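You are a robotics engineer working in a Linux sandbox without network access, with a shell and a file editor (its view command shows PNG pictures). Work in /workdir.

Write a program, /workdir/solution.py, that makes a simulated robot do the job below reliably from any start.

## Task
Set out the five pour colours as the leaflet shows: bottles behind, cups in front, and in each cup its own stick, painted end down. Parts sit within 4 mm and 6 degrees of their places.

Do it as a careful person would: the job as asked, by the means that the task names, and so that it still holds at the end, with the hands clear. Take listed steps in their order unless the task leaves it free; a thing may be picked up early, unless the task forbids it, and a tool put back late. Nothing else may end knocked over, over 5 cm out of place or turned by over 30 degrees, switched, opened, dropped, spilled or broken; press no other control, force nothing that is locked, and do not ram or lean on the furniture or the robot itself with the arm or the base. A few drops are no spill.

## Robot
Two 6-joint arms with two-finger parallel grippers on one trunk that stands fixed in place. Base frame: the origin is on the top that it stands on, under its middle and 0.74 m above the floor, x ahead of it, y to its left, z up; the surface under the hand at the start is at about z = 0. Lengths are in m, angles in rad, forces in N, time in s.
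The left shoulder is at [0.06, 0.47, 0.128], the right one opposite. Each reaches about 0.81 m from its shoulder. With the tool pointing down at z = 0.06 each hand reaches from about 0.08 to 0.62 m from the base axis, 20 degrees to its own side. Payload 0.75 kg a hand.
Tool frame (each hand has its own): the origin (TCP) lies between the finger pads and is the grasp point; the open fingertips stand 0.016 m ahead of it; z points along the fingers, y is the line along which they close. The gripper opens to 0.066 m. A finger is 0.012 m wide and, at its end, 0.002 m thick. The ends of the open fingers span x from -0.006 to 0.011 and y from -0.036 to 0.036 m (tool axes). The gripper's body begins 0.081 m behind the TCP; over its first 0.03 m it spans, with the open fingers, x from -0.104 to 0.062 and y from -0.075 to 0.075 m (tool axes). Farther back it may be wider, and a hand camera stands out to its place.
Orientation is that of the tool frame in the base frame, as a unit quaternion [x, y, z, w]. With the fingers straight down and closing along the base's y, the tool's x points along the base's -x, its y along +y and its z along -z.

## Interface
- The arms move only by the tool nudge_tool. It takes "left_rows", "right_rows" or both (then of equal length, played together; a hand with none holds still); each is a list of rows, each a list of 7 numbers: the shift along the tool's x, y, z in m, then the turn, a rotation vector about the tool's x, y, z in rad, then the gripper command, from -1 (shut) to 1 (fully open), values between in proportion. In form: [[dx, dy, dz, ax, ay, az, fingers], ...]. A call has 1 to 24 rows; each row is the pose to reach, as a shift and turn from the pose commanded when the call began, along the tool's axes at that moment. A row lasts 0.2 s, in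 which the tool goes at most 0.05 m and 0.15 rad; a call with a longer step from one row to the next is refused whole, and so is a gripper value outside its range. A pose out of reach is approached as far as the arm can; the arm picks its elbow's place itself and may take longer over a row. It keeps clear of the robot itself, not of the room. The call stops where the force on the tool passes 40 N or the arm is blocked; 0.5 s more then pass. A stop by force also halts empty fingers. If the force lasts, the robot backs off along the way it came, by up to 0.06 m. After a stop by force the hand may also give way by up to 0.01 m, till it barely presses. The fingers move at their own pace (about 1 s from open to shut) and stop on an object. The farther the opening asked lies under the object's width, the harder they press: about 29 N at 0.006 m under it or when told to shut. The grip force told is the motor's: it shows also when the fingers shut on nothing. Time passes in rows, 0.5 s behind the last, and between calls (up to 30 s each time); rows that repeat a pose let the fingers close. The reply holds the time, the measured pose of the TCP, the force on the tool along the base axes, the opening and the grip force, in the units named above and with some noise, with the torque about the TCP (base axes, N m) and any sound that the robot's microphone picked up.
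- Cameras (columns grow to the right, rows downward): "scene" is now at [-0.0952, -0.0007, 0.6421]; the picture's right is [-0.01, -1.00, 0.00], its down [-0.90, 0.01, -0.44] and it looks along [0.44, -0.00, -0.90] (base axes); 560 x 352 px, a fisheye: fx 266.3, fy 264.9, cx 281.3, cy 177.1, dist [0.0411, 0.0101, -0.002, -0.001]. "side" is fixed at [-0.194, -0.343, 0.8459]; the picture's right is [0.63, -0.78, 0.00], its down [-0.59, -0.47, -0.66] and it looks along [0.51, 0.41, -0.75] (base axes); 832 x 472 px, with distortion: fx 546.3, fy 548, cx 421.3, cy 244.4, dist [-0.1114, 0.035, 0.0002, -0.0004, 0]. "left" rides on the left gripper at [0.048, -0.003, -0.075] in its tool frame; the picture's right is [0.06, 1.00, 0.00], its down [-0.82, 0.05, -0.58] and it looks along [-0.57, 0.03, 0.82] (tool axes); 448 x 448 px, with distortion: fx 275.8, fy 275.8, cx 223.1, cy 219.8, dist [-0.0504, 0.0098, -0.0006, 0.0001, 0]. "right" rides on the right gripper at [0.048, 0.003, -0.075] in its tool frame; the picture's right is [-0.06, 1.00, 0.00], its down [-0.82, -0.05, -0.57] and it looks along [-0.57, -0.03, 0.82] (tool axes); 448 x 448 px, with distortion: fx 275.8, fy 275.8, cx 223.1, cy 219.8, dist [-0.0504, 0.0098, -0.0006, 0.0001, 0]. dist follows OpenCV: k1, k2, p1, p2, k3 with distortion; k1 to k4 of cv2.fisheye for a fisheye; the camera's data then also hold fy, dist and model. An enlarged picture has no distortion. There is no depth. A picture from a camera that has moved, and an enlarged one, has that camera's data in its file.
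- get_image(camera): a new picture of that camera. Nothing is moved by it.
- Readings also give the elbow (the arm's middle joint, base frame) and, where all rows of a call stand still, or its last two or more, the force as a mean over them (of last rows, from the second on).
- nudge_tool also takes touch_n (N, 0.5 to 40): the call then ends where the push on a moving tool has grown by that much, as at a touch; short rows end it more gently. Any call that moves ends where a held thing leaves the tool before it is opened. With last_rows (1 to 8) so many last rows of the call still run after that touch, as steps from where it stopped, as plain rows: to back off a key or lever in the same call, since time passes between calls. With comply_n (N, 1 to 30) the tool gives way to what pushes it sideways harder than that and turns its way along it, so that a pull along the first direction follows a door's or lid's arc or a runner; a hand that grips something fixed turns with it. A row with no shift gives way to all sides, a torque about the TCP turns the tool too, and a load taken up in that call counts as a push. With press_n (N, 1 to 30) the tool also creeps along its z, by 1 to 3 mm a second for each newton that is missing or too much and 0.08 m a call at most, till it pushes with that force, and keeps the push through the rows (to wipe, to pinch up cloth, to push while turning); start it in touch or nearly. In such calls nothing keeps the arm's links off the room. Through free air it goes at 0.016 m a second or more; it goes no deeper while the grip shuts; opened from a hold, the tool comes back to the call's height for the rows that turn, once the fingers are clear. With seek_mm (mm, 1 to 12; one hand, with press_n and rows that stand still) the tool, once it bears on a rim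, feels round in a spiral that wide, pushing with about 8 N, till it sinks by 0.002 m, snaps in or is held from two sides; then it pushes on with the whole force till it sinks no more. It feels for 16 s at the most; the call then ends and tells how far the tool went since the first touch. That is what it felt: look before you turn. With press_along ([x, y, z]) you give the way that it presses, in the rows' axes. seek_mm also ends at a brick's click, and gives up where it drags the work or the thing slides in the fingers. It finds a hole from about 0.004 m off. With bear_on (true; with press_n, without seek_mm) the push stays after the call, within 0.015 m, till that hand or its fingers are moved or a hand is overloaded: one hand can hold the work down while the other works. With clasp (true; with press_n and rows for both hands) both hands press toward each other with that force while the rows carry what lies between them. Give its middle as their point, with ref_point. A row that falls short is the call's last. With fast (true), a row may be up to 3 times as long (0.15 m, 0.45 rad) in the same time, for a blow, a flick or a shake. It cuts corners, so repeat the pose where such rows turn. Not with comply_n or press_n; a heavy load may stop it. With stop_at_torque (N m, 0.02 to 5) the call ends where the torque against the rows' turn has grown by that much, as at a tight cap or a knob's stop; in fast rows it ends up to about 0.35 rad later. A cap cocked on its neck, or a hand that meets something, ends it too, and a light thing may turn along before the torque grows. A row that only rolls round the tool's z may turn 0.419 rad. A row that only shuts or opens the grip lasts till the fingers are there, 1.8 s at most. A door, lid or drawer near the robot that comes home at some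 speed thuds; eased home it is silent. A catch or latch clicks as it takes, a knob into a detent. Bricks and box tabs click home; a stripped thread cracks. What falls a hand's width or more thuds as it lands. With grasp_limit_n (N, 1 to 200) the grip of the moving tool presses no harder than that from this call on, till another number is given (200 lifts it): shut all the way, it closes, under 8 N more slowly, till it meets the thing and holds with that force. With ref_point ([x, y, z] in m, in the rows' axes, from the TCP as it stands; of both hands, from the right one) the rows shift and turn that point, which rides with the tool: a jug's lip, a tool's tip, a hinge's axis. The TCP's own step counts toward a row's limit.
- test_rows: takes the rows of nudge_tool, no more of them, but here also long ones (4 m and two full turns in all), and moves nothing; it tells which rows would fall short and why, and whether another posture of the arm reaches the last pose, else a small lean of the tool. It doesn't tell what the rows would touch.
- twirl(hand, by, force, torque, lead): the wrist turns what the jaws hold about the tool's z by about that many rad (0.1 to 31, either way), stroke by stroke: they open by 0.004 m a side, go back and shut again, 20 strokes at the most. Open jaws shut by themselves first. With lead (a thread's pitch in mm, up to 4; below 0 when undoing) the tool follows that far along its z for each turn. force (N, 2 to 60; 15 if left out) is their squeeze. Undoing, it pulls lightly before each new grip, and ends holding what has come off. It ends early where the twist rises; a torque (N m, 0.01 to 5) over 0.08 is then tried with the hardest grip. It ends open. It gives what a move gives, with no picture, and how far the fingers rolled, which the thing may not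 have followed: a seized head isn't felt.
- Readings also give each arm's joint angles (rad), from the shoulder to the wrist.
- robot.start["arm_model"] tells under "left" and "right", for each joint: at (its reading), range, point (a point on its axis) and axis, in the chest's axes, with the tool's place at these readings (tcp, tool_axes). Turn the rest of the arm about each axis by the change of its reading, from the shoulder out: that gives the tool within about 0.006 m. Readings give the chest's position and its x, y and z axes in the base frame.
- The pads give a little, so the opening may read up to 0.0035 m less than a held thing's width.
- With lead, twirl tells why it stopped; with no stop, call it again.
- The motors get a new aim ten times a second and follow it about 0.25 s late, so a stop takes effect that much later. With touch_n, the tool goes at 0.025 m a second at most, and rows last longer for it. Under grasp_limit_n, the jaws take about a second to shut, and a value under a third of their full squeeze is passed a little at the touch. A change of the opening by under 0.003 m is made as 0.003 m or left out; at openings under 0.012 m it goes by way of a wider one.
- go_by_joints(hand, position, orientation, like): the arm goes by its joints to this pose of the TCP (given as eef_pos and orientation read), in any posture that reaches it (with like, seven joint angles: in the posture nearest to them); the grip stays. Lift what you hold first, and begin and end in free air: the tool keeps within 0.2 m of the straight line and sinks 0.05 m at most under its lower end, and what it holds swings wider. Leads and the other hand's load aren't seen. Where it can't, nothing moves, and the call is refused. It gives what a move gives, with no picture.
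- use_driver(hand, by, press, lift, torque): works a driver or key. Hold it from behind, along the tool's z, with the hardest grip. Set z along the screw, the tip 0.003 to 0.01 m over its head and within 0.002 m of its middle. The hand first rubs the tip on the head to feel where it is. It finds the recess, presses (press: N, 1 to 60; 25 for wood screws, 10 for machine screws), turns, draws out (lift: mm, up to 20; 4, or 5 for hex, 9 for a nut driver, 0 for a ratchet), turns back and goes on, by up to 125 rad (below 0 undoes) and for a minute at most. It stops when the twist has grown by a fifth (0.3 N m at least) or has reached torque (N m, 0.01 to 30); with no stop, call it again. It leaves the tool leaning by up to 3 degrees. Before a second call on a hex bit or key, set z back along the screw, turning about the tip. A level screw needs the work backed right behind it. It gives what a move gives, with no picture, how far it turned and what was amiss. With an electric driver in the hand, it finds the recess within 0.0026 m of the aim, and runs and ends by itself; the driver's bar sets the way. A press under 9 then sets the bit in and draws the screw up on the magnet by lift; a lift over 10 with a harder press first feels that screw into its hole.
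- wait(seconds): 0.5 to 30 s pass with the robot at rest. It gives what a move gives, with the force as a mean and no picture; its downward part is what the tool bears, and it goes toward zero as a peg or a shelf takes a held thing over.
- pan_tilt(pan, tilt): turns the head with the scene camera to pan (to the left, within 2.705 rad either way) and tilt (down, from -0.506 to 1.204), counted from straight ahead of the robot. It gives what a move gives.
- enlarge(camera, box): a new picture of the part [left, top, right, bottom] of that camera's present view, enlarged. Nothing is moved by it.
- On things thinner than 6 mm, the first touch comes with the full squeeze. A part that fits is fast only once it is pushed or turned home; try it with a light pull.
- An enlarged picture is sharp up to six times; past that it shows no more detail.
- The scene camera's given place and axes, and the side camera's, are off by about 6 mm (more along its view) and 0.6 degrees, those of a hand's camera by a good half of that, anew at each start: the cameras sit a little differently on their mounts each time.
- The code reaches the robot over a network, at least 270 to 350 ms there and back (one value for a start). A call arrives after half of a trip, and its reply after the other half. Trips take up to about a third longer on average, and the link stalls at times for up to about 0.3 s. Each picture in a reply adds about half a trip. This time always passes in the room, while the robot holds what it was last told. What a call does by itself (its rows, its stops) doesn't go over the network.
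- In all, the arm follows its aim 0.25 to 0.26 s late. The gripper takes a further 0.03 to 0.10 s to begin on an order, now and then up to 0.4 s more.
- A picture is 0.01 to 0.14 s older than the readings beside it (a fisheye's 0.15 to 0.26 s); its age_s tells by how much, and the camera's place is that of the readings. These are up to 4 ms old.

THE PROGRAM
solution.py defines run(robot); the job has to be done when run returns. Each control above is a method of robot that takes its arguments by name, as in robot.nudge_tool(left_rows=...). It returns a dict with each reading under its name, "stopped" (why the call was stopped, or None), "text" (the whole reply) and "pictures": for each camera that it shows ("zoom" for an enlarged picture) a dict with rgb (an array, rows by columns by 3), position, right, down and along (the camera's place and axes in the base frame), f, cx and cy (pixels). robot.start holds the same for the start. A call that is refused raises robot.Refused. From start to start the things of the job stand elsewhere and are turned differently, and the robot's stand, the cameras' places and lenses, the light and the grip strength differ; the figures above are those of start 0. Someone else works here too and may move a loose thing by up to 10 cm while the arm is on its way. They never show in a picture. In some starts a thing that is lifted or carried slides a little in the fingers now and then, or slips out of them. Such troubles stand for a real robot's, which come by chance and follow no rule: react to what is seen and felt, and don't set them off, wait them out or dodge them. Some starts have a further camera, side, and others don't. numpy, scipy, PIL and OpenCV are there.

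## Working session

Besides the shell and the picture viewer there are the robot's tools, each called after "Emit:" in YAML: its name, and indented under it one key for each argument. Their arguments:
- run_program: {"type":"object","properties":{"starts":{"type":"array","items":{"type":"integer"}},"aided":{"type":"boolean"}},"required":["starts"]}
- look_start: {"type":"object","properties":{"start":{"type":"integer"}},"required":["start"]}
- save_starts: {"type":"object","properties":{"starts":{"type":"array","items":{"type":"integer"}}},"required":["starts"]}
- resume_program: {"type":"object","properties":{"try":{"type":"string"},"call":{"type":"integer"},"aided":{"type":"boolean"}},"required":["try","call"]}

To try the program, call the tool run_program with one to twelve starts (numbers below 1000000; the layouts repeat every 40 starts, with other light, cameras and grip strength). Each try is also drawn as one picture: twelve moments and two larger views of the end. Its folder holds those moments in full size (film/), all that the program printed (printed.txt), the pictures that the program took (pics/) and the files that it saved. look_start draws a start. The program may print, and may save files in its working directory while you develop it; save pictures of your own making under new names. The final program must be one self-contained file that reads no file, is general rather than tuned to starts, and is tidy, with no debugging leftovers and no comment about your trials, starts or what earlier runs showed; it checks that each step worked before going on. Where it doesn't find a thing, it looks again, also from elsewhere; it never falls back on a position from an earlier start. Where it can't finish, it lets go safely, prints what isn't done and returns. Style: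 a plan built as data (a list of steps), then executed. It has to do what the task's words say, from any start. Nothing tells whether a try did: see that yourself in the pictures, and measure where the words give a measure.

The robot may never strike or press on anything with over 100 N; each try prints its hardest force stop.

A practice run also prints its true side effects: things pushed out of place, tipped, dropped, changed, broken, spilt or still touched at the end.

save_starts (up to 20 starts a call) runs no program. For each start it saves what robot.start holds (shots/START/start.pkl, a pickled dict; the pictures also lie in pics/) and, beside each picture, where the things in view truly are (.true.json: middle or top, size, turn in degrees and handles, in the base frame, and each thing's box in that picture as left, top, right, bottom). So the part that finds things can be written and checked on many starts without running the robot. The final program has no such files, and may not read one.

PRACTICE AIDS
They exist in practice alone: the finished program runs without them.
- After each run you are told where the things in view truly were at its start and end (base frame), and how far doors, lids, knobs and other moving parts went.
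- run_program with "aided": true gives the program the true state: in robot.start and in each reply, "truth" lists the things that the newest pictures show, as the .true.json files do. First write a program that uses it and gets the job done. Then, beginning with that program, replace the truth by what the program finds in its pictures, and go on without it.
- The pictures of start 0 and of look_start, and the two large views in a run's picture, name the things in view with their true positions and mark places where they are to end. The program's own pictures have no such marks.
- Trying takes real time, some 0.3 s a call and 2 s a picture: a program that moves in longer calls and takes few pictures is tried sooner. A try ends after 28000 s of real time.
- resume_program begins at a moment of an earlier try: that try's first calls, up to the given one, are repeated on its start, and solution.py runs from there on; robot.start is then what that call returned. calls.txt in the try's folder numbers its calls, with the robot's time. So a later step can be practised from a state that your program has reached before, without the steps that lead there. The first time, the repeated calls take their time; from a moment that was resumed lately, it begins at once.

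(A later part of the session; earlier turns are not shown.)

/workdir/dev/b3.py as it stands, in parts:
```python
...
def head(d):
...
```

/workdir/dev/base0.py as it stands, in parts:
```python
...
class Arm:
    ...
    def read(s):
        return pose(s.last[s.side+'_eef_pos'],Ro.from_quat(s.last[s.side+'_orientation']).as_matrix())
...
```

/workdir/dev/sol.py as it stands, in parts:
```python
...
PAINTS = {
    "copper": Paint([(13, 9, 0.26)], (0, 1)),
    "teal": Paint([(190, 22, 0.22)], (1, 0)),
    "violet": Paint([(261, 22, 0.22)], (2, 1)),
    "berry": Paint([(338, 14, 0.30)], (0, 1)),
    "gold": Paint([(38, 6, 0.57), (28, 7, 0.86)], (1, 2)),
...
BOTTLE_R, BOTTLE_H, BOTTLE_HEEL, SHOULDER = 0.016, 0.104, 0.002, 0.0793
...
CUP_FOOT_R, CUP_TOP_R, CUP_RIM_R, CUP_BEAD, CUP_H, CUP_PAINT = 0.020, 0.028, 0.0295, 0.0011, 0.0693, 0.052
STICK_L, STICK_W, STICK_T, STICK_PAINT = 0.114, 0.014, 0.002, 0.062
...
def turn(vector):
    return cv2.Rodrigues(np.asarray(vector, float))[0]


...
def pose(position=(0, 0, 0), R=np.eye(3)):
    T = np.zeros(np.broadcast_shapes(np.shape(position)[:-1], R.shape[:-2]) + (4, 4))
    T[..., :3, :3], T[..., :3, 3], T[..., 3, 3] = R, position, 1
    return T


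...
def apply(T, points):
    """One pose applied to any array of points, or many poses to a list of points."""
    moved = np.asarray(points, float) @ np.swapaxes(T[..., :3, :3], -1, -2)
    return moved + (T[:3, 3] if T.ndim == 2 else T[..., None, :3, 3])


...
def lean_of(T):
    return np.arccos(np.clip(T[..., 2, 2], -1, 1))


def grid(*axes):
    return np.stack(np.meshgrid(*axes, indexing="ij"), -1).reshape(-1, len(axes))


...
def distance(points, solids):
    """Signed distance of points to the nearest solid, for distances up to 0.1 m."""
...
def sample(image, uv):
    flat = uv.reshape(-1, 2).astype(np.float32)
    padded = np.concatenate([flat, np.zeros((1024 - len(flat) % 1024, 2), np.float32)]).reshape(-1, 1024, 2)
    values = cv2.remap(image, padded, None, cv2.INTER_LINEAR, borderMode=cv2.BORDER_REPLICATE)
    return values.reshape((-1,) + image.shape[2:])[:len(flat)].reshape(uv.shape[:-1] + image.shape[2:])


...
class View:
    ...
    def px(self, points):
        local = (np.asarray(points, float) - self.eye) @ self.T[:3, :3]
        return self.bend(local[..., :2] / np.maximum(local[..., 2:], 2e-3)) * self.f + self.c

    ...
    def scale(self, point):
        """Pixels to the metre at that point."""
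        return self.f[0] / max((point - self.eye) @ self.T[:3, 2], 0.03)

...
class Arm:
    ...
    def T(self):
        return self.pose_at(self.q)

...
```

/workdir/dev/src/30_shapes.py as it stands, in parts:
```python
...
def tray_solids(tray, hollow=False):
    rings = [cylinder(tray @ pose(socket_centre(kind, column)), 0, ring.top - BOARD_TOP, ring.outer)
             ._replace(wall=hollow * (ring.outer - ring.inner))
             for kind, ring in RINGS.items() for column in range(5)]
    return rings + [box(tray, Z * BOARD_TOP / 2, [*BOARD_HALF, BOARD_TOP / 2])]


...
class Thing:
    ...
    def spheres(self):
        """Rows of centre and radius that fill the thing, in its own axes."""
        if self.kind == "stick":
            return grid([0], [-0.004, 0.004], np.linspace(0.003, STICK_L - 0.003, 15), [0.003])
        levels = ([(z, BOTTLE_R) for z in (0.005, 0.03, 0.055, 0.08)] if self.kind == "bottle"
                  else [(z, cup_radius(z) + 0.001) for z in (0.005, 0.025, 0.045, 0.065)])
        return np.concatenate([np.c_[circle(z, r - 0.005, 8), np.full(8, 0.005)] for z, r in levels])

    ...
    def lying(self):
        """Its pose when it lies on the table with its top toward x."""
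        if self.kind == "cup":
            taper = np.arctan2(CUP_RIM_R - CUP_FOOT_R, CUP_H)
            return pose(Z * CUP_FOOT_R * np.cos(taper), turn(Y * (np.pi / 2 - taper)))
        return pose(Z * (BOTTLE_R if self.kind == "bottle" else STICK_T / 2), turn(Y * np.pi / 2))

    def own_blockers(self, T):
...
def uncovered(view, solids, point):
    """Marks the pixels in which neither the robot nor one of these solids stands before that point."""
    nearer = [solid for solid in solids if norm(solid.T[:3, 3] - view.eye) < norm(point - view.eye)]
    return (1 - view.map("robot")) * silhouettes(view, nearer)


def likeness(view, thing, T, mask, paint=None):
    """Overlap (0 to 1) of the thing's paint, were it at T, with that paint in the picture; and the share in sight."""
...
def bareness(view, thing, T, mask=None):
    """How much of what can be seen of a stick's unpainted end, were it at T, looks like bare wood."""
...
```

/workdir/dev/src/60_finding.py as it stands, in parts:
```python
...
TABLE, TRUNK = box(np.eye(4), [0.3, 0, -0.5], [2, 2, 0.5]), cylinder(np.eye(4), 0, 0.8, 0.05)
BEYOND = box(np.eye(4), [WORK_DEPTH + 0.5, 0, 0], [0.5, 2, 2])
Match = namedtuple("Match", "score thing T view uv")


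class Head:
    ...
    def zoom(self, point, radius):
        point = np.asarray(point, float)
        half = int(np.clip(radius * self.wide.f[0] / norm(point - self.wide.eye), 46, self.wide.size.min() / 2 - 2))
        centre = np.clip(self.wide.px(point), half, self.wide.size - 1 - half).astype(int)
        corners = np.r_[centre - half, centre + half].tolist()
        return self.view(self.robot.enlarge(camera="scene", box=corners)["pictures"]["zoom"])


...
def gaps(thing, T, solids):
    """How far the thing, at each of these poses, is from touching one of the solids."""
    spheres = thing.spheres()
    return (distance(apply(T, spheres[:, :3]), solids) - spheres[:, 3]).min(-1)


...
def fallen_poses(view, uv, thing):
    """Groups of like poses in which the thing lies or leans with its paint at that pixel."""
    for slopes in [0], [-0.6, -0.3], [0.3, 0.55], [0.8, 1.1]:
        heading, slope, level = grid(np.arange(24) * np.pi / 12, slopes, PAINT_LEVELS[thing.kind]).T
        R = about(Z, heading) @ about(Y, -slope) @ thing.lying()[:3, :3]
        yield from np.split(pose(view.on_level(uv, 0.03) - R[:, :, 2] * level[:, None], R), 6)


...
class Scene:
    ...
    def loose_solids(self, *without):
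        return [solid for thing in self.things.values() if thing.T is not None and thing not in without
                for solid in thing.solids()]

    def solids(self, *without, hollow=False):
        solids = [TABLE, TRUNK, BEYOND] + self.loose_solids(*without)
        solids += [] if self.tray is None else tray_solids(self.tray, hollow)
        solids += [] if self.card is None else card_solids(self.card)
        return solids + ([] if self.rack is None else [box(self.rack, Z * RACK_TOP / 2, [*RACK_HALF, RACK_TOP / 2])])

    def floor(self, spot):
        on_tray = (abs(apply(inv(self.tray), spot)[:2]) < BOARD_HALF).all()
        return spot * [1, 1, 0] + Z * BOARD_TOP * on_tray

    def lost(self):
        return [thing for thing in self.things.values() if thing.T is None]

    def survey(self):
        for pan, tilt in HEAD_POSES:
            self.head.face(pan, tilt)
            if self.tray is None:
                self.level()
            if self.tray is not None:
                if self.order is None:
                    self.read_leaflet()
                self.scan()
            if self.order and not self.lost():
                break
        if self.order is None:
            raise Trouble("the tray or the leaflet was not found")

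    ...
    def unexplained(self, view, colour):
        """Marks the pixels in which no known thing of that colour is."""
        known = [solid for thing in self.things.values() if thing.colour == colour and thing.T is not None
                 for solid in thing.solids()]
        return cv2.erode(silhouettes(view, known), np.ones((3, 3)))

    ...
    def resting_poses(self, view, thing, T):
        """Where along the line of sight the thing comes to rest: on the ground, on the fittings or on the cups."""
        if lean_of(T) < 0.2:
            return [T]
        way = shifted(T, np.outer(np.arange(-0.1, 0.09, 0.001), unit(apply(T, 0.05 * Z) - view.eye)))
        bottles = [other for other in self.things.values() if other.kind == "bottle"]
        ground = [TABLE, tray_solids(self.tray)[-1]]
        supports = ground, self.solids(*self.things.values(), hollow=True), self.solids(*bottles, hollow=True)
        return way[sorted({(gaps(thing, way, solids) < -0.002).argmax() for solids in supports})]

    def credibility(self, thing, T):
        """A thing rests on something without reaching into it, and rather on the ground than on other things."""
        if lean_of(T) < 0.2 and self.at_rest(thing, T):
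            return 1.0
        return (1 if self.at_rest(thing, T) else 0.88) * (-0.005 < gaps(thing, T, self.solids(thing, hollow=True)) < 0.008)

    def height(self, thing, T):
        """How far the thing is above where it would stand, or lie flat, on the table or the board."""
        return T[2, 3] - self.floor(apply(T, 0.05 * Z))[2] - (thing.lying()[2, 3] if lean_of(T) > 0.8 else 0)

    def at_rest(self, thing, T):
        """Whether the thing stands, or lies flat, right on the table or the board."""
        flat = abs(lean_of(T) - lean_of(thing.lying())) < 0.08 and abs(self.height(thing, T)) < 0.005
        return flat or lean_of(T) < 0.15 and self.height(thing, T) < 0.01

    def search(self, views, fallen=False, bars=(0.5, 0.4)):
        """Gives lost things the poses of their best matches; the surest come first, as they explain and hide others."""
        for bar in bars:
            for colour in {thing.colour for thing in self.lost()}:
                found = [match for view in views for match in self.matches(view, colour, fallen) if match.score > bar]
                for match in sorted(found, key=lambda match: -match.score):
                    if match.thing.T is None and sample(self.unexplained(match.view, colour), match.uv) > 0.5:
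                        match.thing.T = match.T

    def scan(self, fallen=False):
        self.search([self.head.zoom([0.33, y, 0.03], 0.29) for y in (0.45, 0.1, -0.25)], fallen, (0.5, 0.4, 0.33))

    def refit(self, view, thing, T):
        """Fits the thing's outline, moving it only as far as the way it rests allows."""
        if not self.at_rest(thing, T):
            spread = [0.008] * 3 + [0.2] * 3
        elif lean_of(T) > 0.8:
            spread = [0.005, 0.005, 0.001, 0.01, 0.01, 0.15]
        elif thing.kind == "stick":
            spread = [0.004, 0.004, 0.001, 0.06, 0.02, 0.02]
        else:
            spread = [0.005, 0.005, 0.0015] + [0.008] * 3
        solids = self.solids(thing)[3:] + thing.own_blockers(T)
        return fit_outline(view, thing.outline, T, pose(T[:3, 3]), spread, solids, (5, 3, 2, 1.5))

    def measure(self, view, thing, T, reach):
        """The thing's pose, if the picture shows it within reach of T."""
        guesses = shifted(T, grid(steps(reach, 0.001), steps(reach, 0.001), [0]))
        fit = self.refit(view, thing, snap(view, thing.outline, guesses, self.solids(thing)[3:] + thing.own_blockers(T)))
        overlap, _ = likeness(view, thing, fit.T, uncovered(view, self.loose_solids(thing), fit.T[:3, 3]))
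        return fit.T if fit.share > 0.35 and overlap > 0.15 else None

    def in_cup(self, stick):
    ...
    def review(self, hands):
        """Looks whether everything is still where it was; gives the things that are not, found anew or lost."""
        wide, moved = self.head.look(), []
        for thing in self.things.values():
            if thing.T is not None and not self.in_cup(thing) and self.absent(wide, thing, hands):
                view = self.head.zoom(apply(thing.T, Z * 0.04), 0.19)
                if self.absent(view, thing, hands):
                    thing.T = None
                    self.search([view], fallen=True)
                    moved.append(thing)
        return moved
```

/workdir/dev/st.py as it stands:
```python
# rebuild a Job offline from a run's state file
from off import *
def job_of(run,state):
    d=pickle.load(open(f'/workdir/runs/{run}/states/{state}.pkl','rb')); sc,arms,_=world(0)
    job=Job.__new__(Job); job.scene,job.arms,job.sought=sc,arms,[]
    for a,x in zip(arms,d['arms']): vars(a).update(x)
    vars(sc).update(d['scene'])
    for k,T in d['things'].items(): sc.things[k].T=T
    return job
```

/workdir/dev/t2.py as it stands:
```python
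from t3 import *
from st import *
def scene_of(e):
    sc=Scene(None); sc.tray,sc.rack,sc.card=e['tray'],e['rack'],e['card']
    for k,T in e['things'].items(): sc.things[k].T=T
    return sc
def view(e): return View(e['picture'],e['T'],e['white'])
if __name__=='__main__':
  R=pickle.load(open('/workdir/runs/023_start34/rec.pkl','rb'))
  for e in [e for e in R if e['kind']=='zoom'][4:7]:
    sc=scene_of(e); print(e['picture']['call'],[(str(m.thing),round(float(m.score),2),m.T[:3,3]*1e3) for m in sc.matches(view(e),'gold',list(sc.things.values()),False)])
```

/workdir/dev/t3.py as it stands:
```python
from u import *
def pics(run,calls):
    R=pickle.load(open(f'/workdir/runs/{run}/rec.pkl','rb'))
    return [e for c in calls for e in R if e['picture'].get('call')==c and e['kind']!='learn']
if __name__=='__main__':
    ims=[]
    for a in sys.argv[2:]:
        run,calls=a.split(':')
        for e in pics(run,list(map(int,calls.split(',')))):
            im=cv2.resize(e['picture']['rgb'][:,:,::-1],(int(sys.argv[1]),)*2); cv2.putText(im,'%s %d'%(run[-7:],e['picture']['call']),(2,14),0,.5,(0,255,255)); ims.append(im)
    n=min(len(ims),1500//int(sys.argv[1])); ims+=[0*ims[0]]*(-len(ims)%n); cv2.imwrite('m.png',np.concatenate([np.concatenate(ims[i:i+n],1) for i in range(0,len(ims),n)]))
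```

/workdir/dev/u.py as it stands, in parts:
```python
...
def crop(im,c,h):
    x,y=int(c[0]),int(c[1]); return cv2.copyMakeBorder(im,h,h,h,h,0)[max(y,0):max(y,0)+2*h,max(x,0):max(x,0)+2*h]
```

```bash
cd /workdir/dev; python3 - <<'E'
from t2 import *
ims=[]
for run,c,k in (('023_start36',510,'copper'),('023_start36',679,'copper'),('023_start31',631,'copper'),('023_start31',820,'copper'),('023_start30',560,'copper'),('023_start33',1147,'teal')):
    e=pics(run,[c])[0]; v=view(e); t=e['truth']['stick',k]; p=apply(e['C'],t['centre']); print(t,p)
    ims.append(cv2.resize(crop(bgr(v),v.px(p),int(v.scale(p)*.075)),(500,500),interpolation=cv2.INTER_CUBIC))
cv2.imwrite('m.png',np.concatenate([np.concatenate(ims[:3],1),np.concatenate(ims[3:],1)]))
E
```

```text
{'name': 'copper tipped stick', 'centre': [0.401, -0.132, 0.007], 'size': [0.014, 0.002, 0.114], 'yaw': -85.0, 'tilt': 90, 'foot_top_z': [0.0, 0.014], 'call': 510} [ 0.4 -0.1  0. ]
{'name': 'copper tipped stick', 'centre': [0.401, -0.132, 0.007], 'size': [0.014, 0.002, 0.114], 'yaw': -85.0, 'tilt': 90, 'foot_top_z': [0.0, 0.014], 'call': 679} [ 0.4 -0.1  0. ]
{'name': 'copper tipped stick', 'centre': [0.401, 0.003, 0.007], 'size': [0.014, 0.002, 0.114], 'yaw': -160.0, 'tilt': 90, 'foot_top_z': [0.0, 0.014], 'call': 631} [0.4 0.  0. ]
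{'name': 'copper tipped stick', 'centre': [0.401, 0.003, 0.007], 'size': [0.014, 0.002, 0.114], 'yaw': -160.0, 'tilt': 90, 'foot_top_z': [0.0, 0.014], 'call': 820} [0.4 0.  0. ]
{'name': 'copper tipped stick', 'centre': [0.386, -0.102, 0.007], 'size': [0.014, 0.002, 0.114], 'yaw': 101.0, 'tilt': 90, 'foot_top_z': [0.0, 0.014], 'call': 560} [ 0.4 -0.1  0. ]
{'name': 'teal tipped stick', 'centre': [0.388, 0.039, 0.009], 'size': [0.014, 0.002, 0.114], 'yaw': 70.0, 'tilt': 82, 'foot_top_z': [0.0, 0.018], 'call': 1147} [0.4 0.  0. ]
```

View /workdir/dev/m.png

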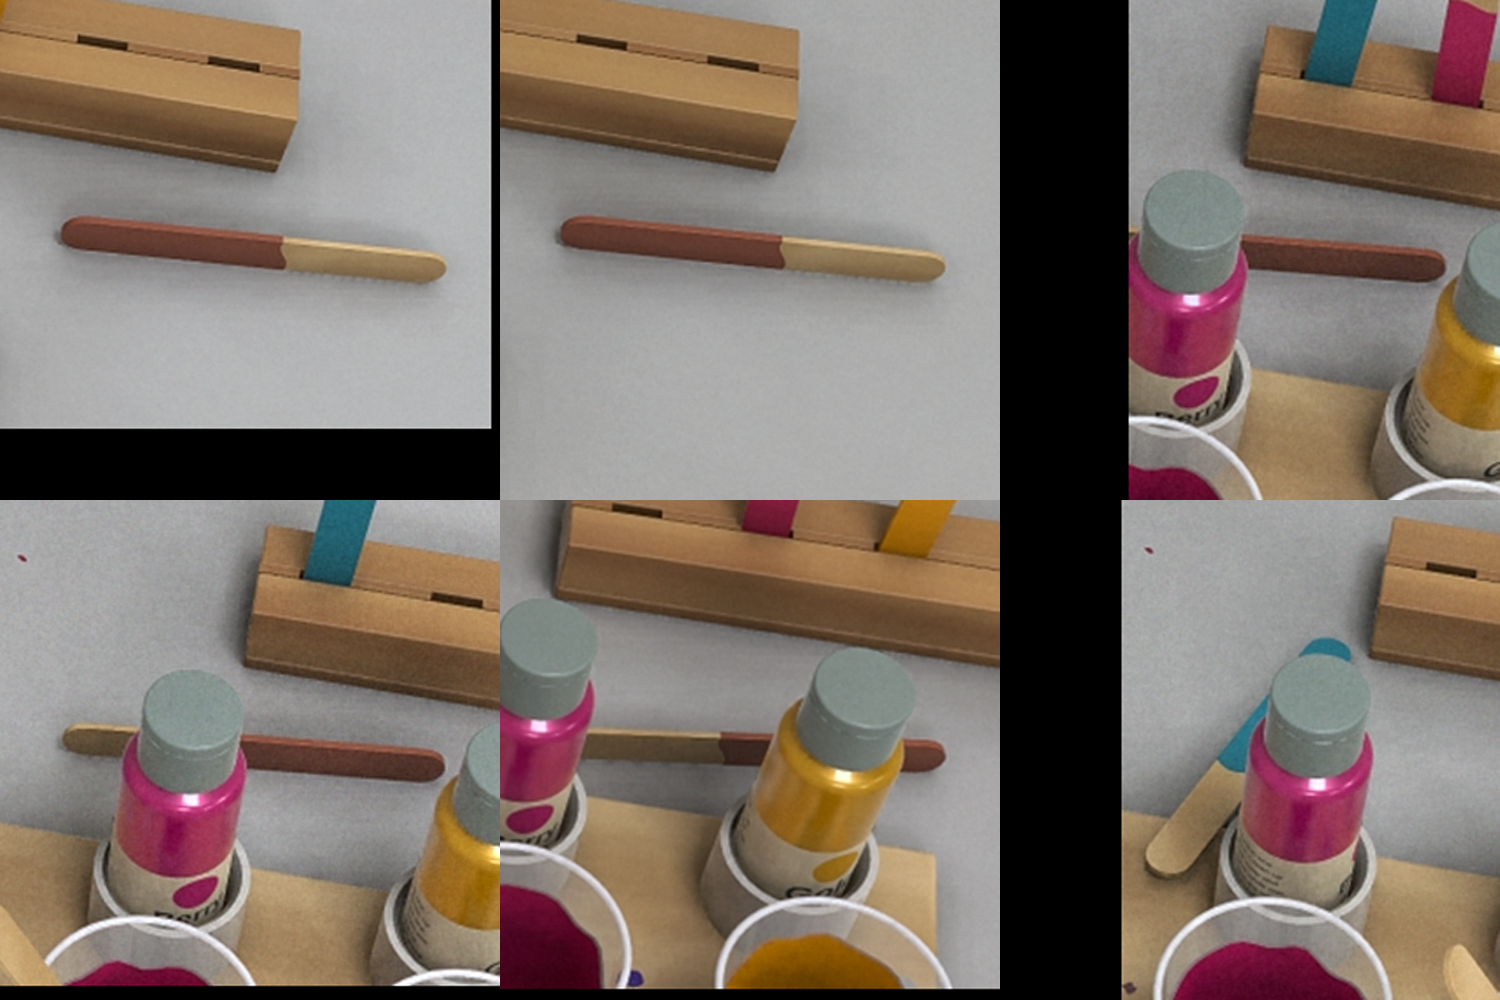

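```bash
cd /workdir/dev
python3 - <<'E'
def sub(f,a,b):
    s=open(f).read(); assert s.count(a)==1,(f,a,s.count(a)); open(f,'w').write(s.replace(a,b))
f='src/30_shapes.py'
sub(f,'''            return grid([0], [-0.004, 0.004], np.linspace(0.003, STICK_L - 0.003, 15), [0.003])''',
'''            edge = (STICK_W - STICK_T) / 2
            return grid([0], [-edge, edge], np.linspace(0.003, STICK_L - 0.003, 19), [STICK_T / 2])''')
sub(f,'''        """Its pose when it lies on the table with its top toward x."""
        if self.kind == "cup":
            taper = np.arctan2(CUP_RIM_R - CUP_FOOT_R, CUP_H)
            return pose(Z * CUP_FOOT_R * np.cos(taper), turn(Y * (np.pi / 2 - taper)))
        return pose(Z * (BOTTLE_R if self.kind == "bottle" else STICK_T / 2), turn(Y * np.pi / 2))
''','''        """Its poses when it lies on the table with its top toward x; a stick may be flat or on edge."""
        level = turn(Y * np.pi / 2)
        if self.kind == "stick":
            return [pose(Z * STICK_T / 2, level), pose(Z * STICK_W / 2, level @ turn(Z * np.pi / 2))]
        taper = np.arctan2(CUP_RIM_R - CUP_FOOT_R, CUP_H) if self.kind == "cup" else 0
        return [pose(Z * (CUP_FOOT_R if taper else BOTTLE_R) * np.cos(taper), turn(-Y * taper) @ level)]
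''')
f='src/60_finding.py'
sub(f,'''    for slopes in [0], [-0.6, -0.3], [0.3, 0.55], [0.8, 1.1]:
''','''    for lying, slopes in itertools.product(thing.lying(), ([0], [-0.6, -0.3], [0.3, 0.55], [0.8, 1.1])):
''')
sub(f,'@ thing.lying()[:3, :3]','@ lying[:3, :3]')
sub(f,'(gaps(thing, way, solids) < -0.002).argmax()','(gaps(thing, way, solids) < 0).argmax()')
sub(f,'''    def height(self, thing, T):
        """How far the thing is above where it would stand, or lie flat, on the table or the board."""
        return T[2, 3] - self.floor(apply(T, 0.05 * Z))[2] - (thing.lying()[2, 3] if lean_of(T) > 0.8 else 0)

''','''    def ground(self):
        return [TABLE, tray_solids(self.tray)[-1]]

''')
sub(f,'''        flat = abs(lean_of(T) - lean_of(thing.lying())) < 0.08 and abs(self.height(thing, T)) < 0.005
        return flat or lean_of(T) < 0.15 and self.height(thing, T) < 0.01
''','''        height = gaps(thing, T, self.ground())
        return abs(lean_of(T) - lean_of(thing.lying()[0])) < 0.06 and abs(height) < 0.005 or lean_of(T) < 0.15 and height < 0.011
''')
sub(f,'''        ground = [TABLE, tray_solids(self.tray)[-1]]
        supports = ground, ''','''        supports = self.ground(), ''')
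sub(f,'''        """Gives lost things the poses of their best matches; the surest come first, as they explain and hide others."""
        for bar in bars:
            for colour in {thing.colour for thing in self.lost()}:
                found = [match for view in views for match in self.matches(view, colour, fallen) if match.score > bar]
                for match in sorted(found, key=lambda match: -match.score):
                    if match.thing.T is None and sample(self.unexplained(match.view, colour), match.uv) > 0.5:
                        match.thing.T = match.T

    def scan(self, fallen=False):
        self.search([self.head.zoom([0.33, y, 0.03], 0.29) for y in (0.45, 0.1, -0.25)], fallen, (0.5, 0.4, 0.33))
''','''        """Accepts the surest matches first, as they explain and hide others; gives those that stay below the last bar."""
        for bar in bars:
            weak = []
            for colour in [colour for colour in PAINTS if any(thing.colour == colour for thing in self.lost())]:
                weak += self.accept([match for view in views for match in self.matches(view, colour, fallen)], bar)
        return weak

    def accept(self, matches, bar):
        """Gives lost things the poses of their best matches above the bar; the matches still open are given back, best first."""
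        def is_open(match):
            return match.thing.T is None and sample(self.unexplained(match.view, match.thing.colour), match.uv) > 0.5

        matches = sorted(matches, key=lambda match: -match.score)
        for match in matches:
            if match.score > bar and is_open(match):
                match.thing.T = match.T
        return [match for match in matches if is_open(match)]

    def sweep(self):
        return [self.head.zoom([0.33, y, 0.03], 0.29) for y in (0.45, 0.1, -0.25)]
''')
sub(f,'def search(self, views, fallen=False, bars=(0.5, 0.4)):','def search(self, views, bars, fallen=True):')
sub(f,'                self.scan()\n','                self.search(self.sweep(), (0.5, 0.4, 0.33), fallen=False)\n')
sub(f,'self.search([view], fallen=True)','self.search([view], [SURE])')
sub(f,'''Match = namedtuple("Match", "score thing T view uv")
''','''Match = namedtuple("Match", "score thing T view uv")
SURE, LIKELY = 0.55, 0.33
''')
sub(f,'(0.5, 0.4, 0.33)','(0.5, 0.4, LIKELY)')
sub(f,'''        overlap, _ = likeness(view, thing, fit.T, uncovered(view, self.loose_solids(thing), fit.T[:3, 3]))
        return fit.T if fit.share > 0.35 and overlap > 0.15 else None
''','''        mask = uncovered(view, self.loose_solids(thing), fit.T[:3, 3])
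        agrees = likeness(view, thing, fit.T, mask)[0] > 0.15 and bareness(view, thing, fit.T, mask) > 0.3
        return fit.T if fit.share > 0.35 and agrees else None
''')
E
python3 build.py; (O=m.png python3 fa.py 023_start30 023_start31 023_start32 023_start33 > s1.txt 2>&1 &  O=m2.png python3 fa.py 023_start34 023_start35 023_start36 023_start37 020_start24 > s2.txt 2>&1; wait); cat s1.txt s2.txt | grep -v "lean [67]/7"
```

```text
start30 123 bottle teal sc 0.7 [('b', 0.55), ('b', 0.52), ('b', 0.51)] err [-1.8  0.   1.1] lean 89/90 2.8s
start30 560 stick copper sc 1.8 [('s', 0.26), ('s', 0.26), ('s', 0.25)] err [131.7  77.8  93.3] lean 120/90 3.2s
start30 584 stick copper sc 1.0 [('s', 0.33), ('s', 0.32), ('s', 0.27)] err [131.5  84.   80.6] lean 55/90 4.0s
start30 629 stick copper sc 1.1 [('s', 0.36), ('s', 0.33), ('s', 0.28)] err [127.1  84.   85.3] lean 56/90 2.7s
start31 124 bottle teal sc 0.7 [('b', 0.66), ('b', 0.66), ('b', 0.66)] err [0.6 0.2 0.3] lean 90/90 2.1s
start31 349 cup teal sc 0.8 [('c', 0.56), ('c', 0.56), ('c', 0.56)] err [-0.9 -2.   1. ] lean 83/84 2.1s
start31 631 stick copper sc 1.8 [('s', 0.51), ('s', 0.51), ('s', 0.46)] err [-4.2  0.7  5.4] lean 100/90 2.1s
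start31 655 stick copper sc 1.0 [('s', 0.42), ('s', 0.42), ('s', 0.4)] err [-30.7 -48.1  47.9] lean 119/90 1.9s
start31 655 ('stick', 'gold') NONE [267.  -31.2  32. ] 75
start31 657 ('stick', 'gold') NONE [267.  -31.2  32. ] 75
start31 820 stick copper sc 1.9 [('s', 0.44), ('s', 0.43), ('s', 0.43)] err [-1.1 -1.1  0. ] lean 89/90 2.1s
start31 874 stick copper sc 1.2 [('s', 0.44), ('s', 0.44), ('s', 0.42)] err [-23.7 -44.4  37.5] lean 117/90 2.1s
start31 874 ('stick', 'gold') NONE [267.  -31.2  32. ] 75
start32 257 cup berry sc 0.8 [('c', 0.61), ('c', 0.6), ('c', 0.6)] err [2.7 1.6 0.4] lean 83/84 1.1s
start32 571 stick violet sc 1.1 [('s', 0.7), ('s', 0.59), ('s', 0.57)] err [ 0.8 -0.5 -1.3] lean 90/90 1.3s
start33 185 bottle gold sc 0.9 [('b', 0.4), ('b', 0.4), ('b', 0.28)] err [14.9 -9.6 -4.4] lean 29/17 2.2s
start33 186 bottle gold sc 0.8 [('b', 0.45), ('b', 0.41), ('b', 0.4)] err [-3.6  0.8  7.5] lean 19/17 2.3s
start33 695 cup violet sc 0.9 [('c', 0.48), ('c', 0.47), ('c', 0.46)] err [ 3.5  1.4 -3.9] lean 54/51 3.9s
start33 945 stick teal sc 1.1 [('s', 0.46), ('s', 0.39), ('s', 0.38)] err [-31.1   6.2  31.7] lean 51/82 1.2s
start33 1145 stick teal sc 1.0 [('s', 0.48), ('s', 0.38), ('s', 0.38)] err [-30.6   6.3  31.1] lean 53/82 1.2s
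start33 1147 stick teal sc 1.9 [('s', 0.42), ('s', 0.41), ('s', 0.41)] err [-29.9   5.8  30.7] lean 49/82 1.4s
start34 264 cup gold sc 0.7 [('c', 0.47), ('c', 0.4), ('c', 0.4)] err [2.7 2.8 0.1] lean 83/84 1.1s
start34 557 stick violet sc 1.7 [('s', 0.69), ('s', 0.69), ('s', 0.59)] err [ 0.4 -0.1 -0.6] lean 90/90 3.8s
start34 620 stick violet sc 1.0 [('s', 0.66), ('s', 0.66), ('s', 0.6)] err [ 0.7  0.4 -0.7] lean 90/90 3.8s
start35 331 cup teal sc 0.8 [('c', 0.52), ('c', 0.47), ('c', 0.46)] err [ 2.3 -2.6  1.1] lean 83/84 1.3s
start35 588 stick berry sc 1.1 [('s', 0.63), ('s', 0.63), ('s', 0.53)] err [-5.4  3.2 11.4] lean 90/90 1.9s
start35 621 stick berry sc 2.0 [('s', 0.69), ('s', 0.61), ('s', 0.59)] err [-8.4  1.  11. ] lean 90/90 1.8s
start35 699 stick berry sc 1.4 [('s', 0.7), ('s', 0.7), ('s', 0.7)] err [ 0.8  0.  -1.2] lean 90/90 1.3s
start35 715 stick berry sc 2.2 [('s', 0.68), ('s', 0.68), ('s', 0.61)] err [ 0.5 -0.2 -0.7] lean 90/90 1.4s
start36 510 stick copper sc 1.9 [('s', 0.74), ('s', 0.6), ('s', 0.54)] err [ 1.2 -0.2 -1.3] lean 91/90 1.4s
start36 537 stick copper sc 1.1 [('s', 0.59), ('s', 0.59), ('s', 0.58)] err [ 2.  -0.1 -2.6] lean 91/90 1.4s
start36 674 stick copper sc 0.8 [('s', 0.65), ('s', 0.56), ('s', 0.55)] err [ 1.9  0.3 -2.5] lean 91/90 1.4s
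start36 675 stick copper sc 0.7 [('s', 0.67), ('s', 0.57), ('s', 0.48)] err [ 2.1  0.4 -2.9] lean 91/90 1.4s
start36 679 stick copper sc 1.9 [('s', 0.74), ('s', 0.62), ('s', 0.6)] err [ 1.5 -0.1 -1.5] lean 91/90 1.5s
start37 110 bottle berry sc 1.0 [('b', 0.68), ('b', 0.67), ('b', 0.67)] err [ 0.2  1.2 -0.5] lean 90/90 2.7s
start37 111 bottle berry sc 0.8 [('b', 0.72), ('b', 0.71), ('b', 0.67)] err [-0.4  1.5  2.9] lean 90/90 2.3s
start37 487 stick gold sc 1.1 [('s', 0.68), ('s', 0.68), ('s', 0.68)] err [ 1.6 -0.1 -1.9] lean 90/90 1.3s
start37 780 stick gold sc 1.9 [('s', 0.7), ('s', 0.69), ('s', 0.68)] err [0.1 0.7 0.7] lean 91/90 1.3s
start24 83 bottle violet sc 0.9 [('b', 0.71), ('b', 0.68), ('b', 0.68)] err [1.2 0.7 0.3] lean 90/90 2.5s
start24 346 bottle violet sc 0.9 [('b', 0.7), ('b', 0.69), ('b', 0.68)] err [1.2 0.5 1. ] lean 90/90 2.9s
start24 408 bottle violet sc 0.9 [('b', 0.7), ('b', 0.68), ('b', 0.68)] err [0.3 1.  1.5] lean 89/90 3.0s
start24 571 bottle violet sc 1.3 [('b', 0.69), ('b', 0.69), ('b', 0.69)] err [ 1.2  0.4 -0.7] lean 92/90 2.6s
start24 630 stick berry sc 1.3 [('s', 0.75), ('s', 0.72), ('s', 0.72)] err [0.9 0.7 0.1] lean 90/90 2.7s
start24 631 stick berry sc 1.2 [('s', 0.73), ('s', 0.73), ('s', 0.73)] err [ 1.2  0.5 -0.9] lean 90/90 1.6s
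start24 635 stick berry sc 1.0 [('s', 0.75), ('s', 0.75), ('s', 0.58)] err [ 1.4  0.4 -1.3] lean 90/90 2.6s
start24 636 stick berry sc 0.8 [('s', 0.76), ('s', 0.76), ('s', 0.57)] err [ 1.5  0.5 -1.4] lean 90/90 2.4s
start24 709 stick berry sc 2.1 [('s', 0.69), ('s', 0.69), ('s', 0.65)] err [ 1.   0.3 -0.6] lean 90/90 1.5s
```

```bash
cd /workdir/dev; python3 - <<'E'
def sub(f,a,b):
    s=open(f).read(); assert s.count(a)==1,(f,a,s.count(a)); open(f,'w').write(s.replace(a,b))
f='src/60_finding.py'
sub(f,'''    """How far the thing, at each of these poses, is from touching one of the solids."""
    spheres = thing.spheres()
    return (distance(apply(T, spheres[:, :3]), solids) - spheres[:, 3]).min(-1)
''','''    """How far each part of the thing, at each of these poses, is from touching one of the solids."""
    spheres = thing.spheres()
    return distance(apply(T, spheres[:, :3]), solids) - spheres[:, 3]
''')
sub(f,'''        """Where along the line of sight the thing comes to rest: on the ground, on the fittings or on the cups."""''',
'''        """Where along the line of sight the thing comes to rest: on the table, the board, the fittings or the cups."""''')
sub(f,'''        supports = self.ground(), self.solids(*self.things.values(), hollow=True), self.solids(*bottles, hollow=True)
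        return way[sorted({(gaps(thing, way, solids) < 0).argmax() for solids in supports})]
''','''        supports = [[TABLE], [TABLE, tray_solids(self.tray)[-1]], self.solids(*self.things.values(), hollow=True),
                    self.solids(*bottles, hollow=True)]
        return way[sorted({(gaps(thing, way, solids).min(1) < 0).argmax() for solids in supports})]
''')
s=open(f).read(); a=s.index('    def credibility'); b=s.index('    def search(')
s=s[:a]+'''    def credibility(self, thing, T):
        """A thing reaches into nothing and rather rests on the ground; else, unless it is steep, it has both ends borne."""
        gap, along = gaps(thing, T, self.solids(thing, hollow=True)), thing.spheres()[:, 2]
        if self.at_rest(thing, T):
            return float(lean_of(T) < 0.2 or gap.min() > -0.005)
        ends = [gap] if lean_of(T) < 0.6 else [gap[along < along.mean()], gap[along > along.mean()]]
        return 0.88 * all(-0.005 < end.min() < 0.006 for end in ends)

    def at_rest(self, thing, T):
        """Whether the thing stands, or lies level, right on the table or the board."""
        height = gaps(thing, T, [TABLE]).min() - self.floor(apply(T, 0.05 * Z))[2]
        level = abs(lean_of(T) - lean_of(thing.lying()[0])) < 0.06
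        return level and abs(height) < 0.005 or lean_of(T) < 0.15 and height < 0.011

'''+s[b:]
open(f,'w').write(s)
sub(f,'spread = [0.005, 0.005, 0.001, 0.01, 0.01, 0.15]','spread = [0.005, 0.005, 0.0003, 0.005, 0.005, 0.15]')
E
python3 build.py; (O=m.png python3 fa.py 023_start30 023_start31 023_start32 023_start33 > s1.txt 2>&1 &  O=m2.png python3 fa.py 023_start34 023_start35 023_start36 023_start37 020_start24 > s2.txt 2>&1; wait); cat s1.txt s2.txt | grep -v "lean [67]/7"
```

```text
start30 123 bottle teal sc 0.7 [('b', 0.55), ('b', 0.52), ('b', 0.51)] err [-0.7 -0.6 -0.1] lean 90/90 2.9s
start30 560 stick copper sc 1.8 [('s', 0.19), ('s', 0.17), ('s', 0.17)] err [-20.2 -42.4  39.9] lean 40/90 3.7s
start30 584 stick copper sc 1.0 [('s', 0.22), ('s', 0.22), ('s', 0.21)] err [-171.5   97.9  121.9] lean 29/90 4.9s
start30 629 stick copper sc 1.1 [('s', 0.33), ('s', 0.24), ('s', 0.19)] err [137.4  81.5  87.7] lean 31/90 2.7s
start31 124 bottle teal sc 0.7 [('b', 0.67), ('b', 0.66), ('b', 0.66)] err [-0.4  0.5 -0.2] lean 90/90 2.2s
start31 349 cup teal sc 0.8 [('c', 0.55), ('c', 0.55), ('c', 0.55)] err [-0.8 -2.   1. ] lean 83/84 2.1s
start31 631 stick copper sc 1.8 [('s', 0.51), ('s', 0.51), ('s', 0.46)] err [-4.2  0.7  5.4] lean 100/90 2.0s
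start31 655 stick copper sc 1.0 [('s', 0.39), ('s', 0.37), ('s', 0.36)] err [-1.4  0.6  2.8] lean 90/90 1.8s
start31 655 ('stick', 'gold') NONE [267.  -31.2  32. ] 75
start31 657 ('stick', 'gold') NONE [267.  -31.2  32. ] 75
start31 820 stick copper sc 1.9 [('s', 0.44), ('s', 0.42), ('s', 0.38)] err [-1.1 -1.1  0. ] lean 89/90 2.1s
start31 874 stick copper sc 1.2 [('s', 0.44), ('s', 0.42), ('s', 0.4)] err [-4.2 -1.1  4.4] lean 91/90 2.0s
start31 874 ('stick', 'gold') NONE [267.  -31.2  32. ] 75
start32 257 cup berry sc 0.8 [('c', 0.59), ('c', 0.59), ('c', 0.58)] err [2.6 1.4 0.9] lean 82/84 1.1s
start32 571 stick violet sc 1.1 [('s', 0.7), ('s', 0.59), ('s', 0.36)] err [ 0.5 -0.4 -0.9] lean 90/90 1.3s
start33 185 bottle gold sc 0.9 [('b', 0.4), ('b', 0.4), ('b', 0.28)] err [14.9 -9.6 -4.4] lean 29/17 2.7s
start33 186 bottle gold sc 0.8 [('b', 0.49), ('b', 0.49), ('b', 0.45)] err [  8.4  -1.4 -12.6] lean 17/17 2.7s
start33 695 cup violet sc 0.9 [('c', 0.48), ('c', 0.48), ('c', 0.47)] err [ 3.5  1.4 -3.9] lean 54/51 4.7s
start33 945 stick teal sc 1.1 [('s', 0.36), ('s', 0.35), ('s', 0.34)] err [-4.8  7.2 -2.4] lean 90/82 1.1s
start33 1145 stick teal sc 1.0 [('s', 0.4), ('s', 0.38), ('s', 0.38)] err [-4.9  0.9  5.4] lean 82/82 1.1s
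start33 1147 stick teal sc 1.9 [('s', 0.41), ('s', 0.36), ('s', 0.36)] err [-20.4   1.4  21.5] lean 57/82 1.3s
start34 264 cup gold sc 0.7 [('c', 0.46), ('c', 0.41), ('c', 0.4)] err [2.1 2.5 0.7] lean 82/84 1.1s
start34 557 stick violet sc 1.7 [('s', 0.69), ('s', 0.69), ('s', 0.57)] err [ 0.3 -0.  -0.5] lean 90/90 4.0s
start34 620 stick violet sc 1.0 [('s', 0.66), ('s', 0.66), ('s', 0.55)] err [ 0.5  0.6 -0.6] lean 90/90 3.6s
start35 331 cup teal sc 0.8 [('c', 0.51), ('c', 0.48), ('c', 0.43)] err [ 2.6 -2.6  0.8] lean 82/84 1.2s
start35 588 stick berry sc 1.1 [('s', 0.67), ('s', 0.66), ('s', 0.58)] err [ 2.   1.2 -0.3] lean 90/90 2.0s
start35 621 stick berry sc 2.0 [('s', 0.64), ('s', 0.62), ('s', 0.59)] err [ 0.8  0.5 -0.3] lean 90/90 1.9s
start35 699 stick berry sc 1.4 [('s', 0.7), ('s', 0.7), ('s', 0.69)] err [ 0.5 -0.1  0.1] lean 92/90 1.3s
start35 715 stick berry sc 2.2 [('s', 0.68), ('s', 0.68), ('s', 0.36)] err [ 0.5 -0.2 -0.6] lean 90/90 1.3s
start36 510 stick copper sc 1.9 [('s', 0.74), ('s', 0.44), ('s', 0.36)] err [ 1.  -0.2 -1.1] lean 90/90 1.4s
start36 537 stick copper sc 1.1 [('s', 0.58), ('s', 0.48), ('s', 0.35)] err [ 1.3  0.  -1.2] lean 90/90 1.2s
start36 674 stick copper sc 0.8 [('s', 0.61), ('s', 0.48), ('s', 0.37)] err [ 1.1  0.5 -1.1] lean 90/90 1.3s
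start36 675 stick copper sc 0.7 [('s', 0.64), ('s', 0.48), ('s', 0.38)] err [ 0.9  0.8 -1.1] lean 90/90 1.3s
start36 679 stick copper sc 1.9 [('s', 0.74), ('s', 0.4), ('s', 0.35)] err [ 1.3  0.  -1.2] lean 90/90 1.3s
start37 110 bottle berry sc 1.0 [('b', 0.67), ('b', 0.67), ('b', 0.66)] err [ 0.4  1.2 -0.9] lean 90/90 2.5s
start37 111 bottle berry sc 0.8 [('b', 0.72), ('b', 0.71), ('b', 0.67)] err [-0.4  1.5  2.9] lean 90/90 2.3s
start37 487 stick gold sc 1.1 [('s', 0.68), ('s', 0.68), ('s', 0.68)] err [ 1.6 -0.1 -1.9] lean 90/90 1.3s
start37 780 stick gold sc 1.9 [('s', 0.7), ('s', 0.7), ('s', 0.7)] err [ 0.9  0.2 -0.9] lean 90/90 1.3s
start24 83 bottle violet sc 0.9 [('b', 0.71), ('b', 0.7), ('b', 0.68)] err [ 1.4  0.6 -0.1] lean 90/90 2.3s
start24 346 bottle violet sc 0.9 [('b', 0.7), ('b', 0.69), ('b', 0.68)] err [1.2 0.5 1. ] lean 90/90 2.6s
start24 408 bottle violet sc 0.9 [('b', 0.7), ('b', 0.68), ('b', 0.68)] err [0.3 1.  1.5] lean 89/90 2.6s
start24 571 bottle violet sc 1.3 [('b', 0.69), ('b', 0.69), ('b', 0.68)] err [ 1.2  0.4 -0.7] lean 92/90 2.3s
start24 630 stick berry sc 1.3 [('s', 0.75), ('s', 0.73), ('s', 0.72)] err [0.9 0.7 0.1] lean 90/90 2.4s
start24 631 stick berry sc 1.2 [('s', 0.73), ('s', 0.73), ('s', 0.73)] err [ 1.2  0.5 -0.9] lean 90/90 1.3s
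start24 635 stick berry sc 1.0 [('s', 0.75), ('s', 0.75), ('s', 0.36)] err [ 1.3  0.4 -1.1] lean 90/90 2.4s
start24 636 stick berry sc 0.8 [('s', 0.76), ('s', 0.75), ('s', 0.36)] err [ 1.4  0.5 -1. ] lean 90/90 2.4s
start24 709 stick berry sc 2.1 [('s', 0.69), ('s', 0.69), ('s', 0.65)] err [ 1.2  0.3 -0.9] lean 90/90 1.4s
```

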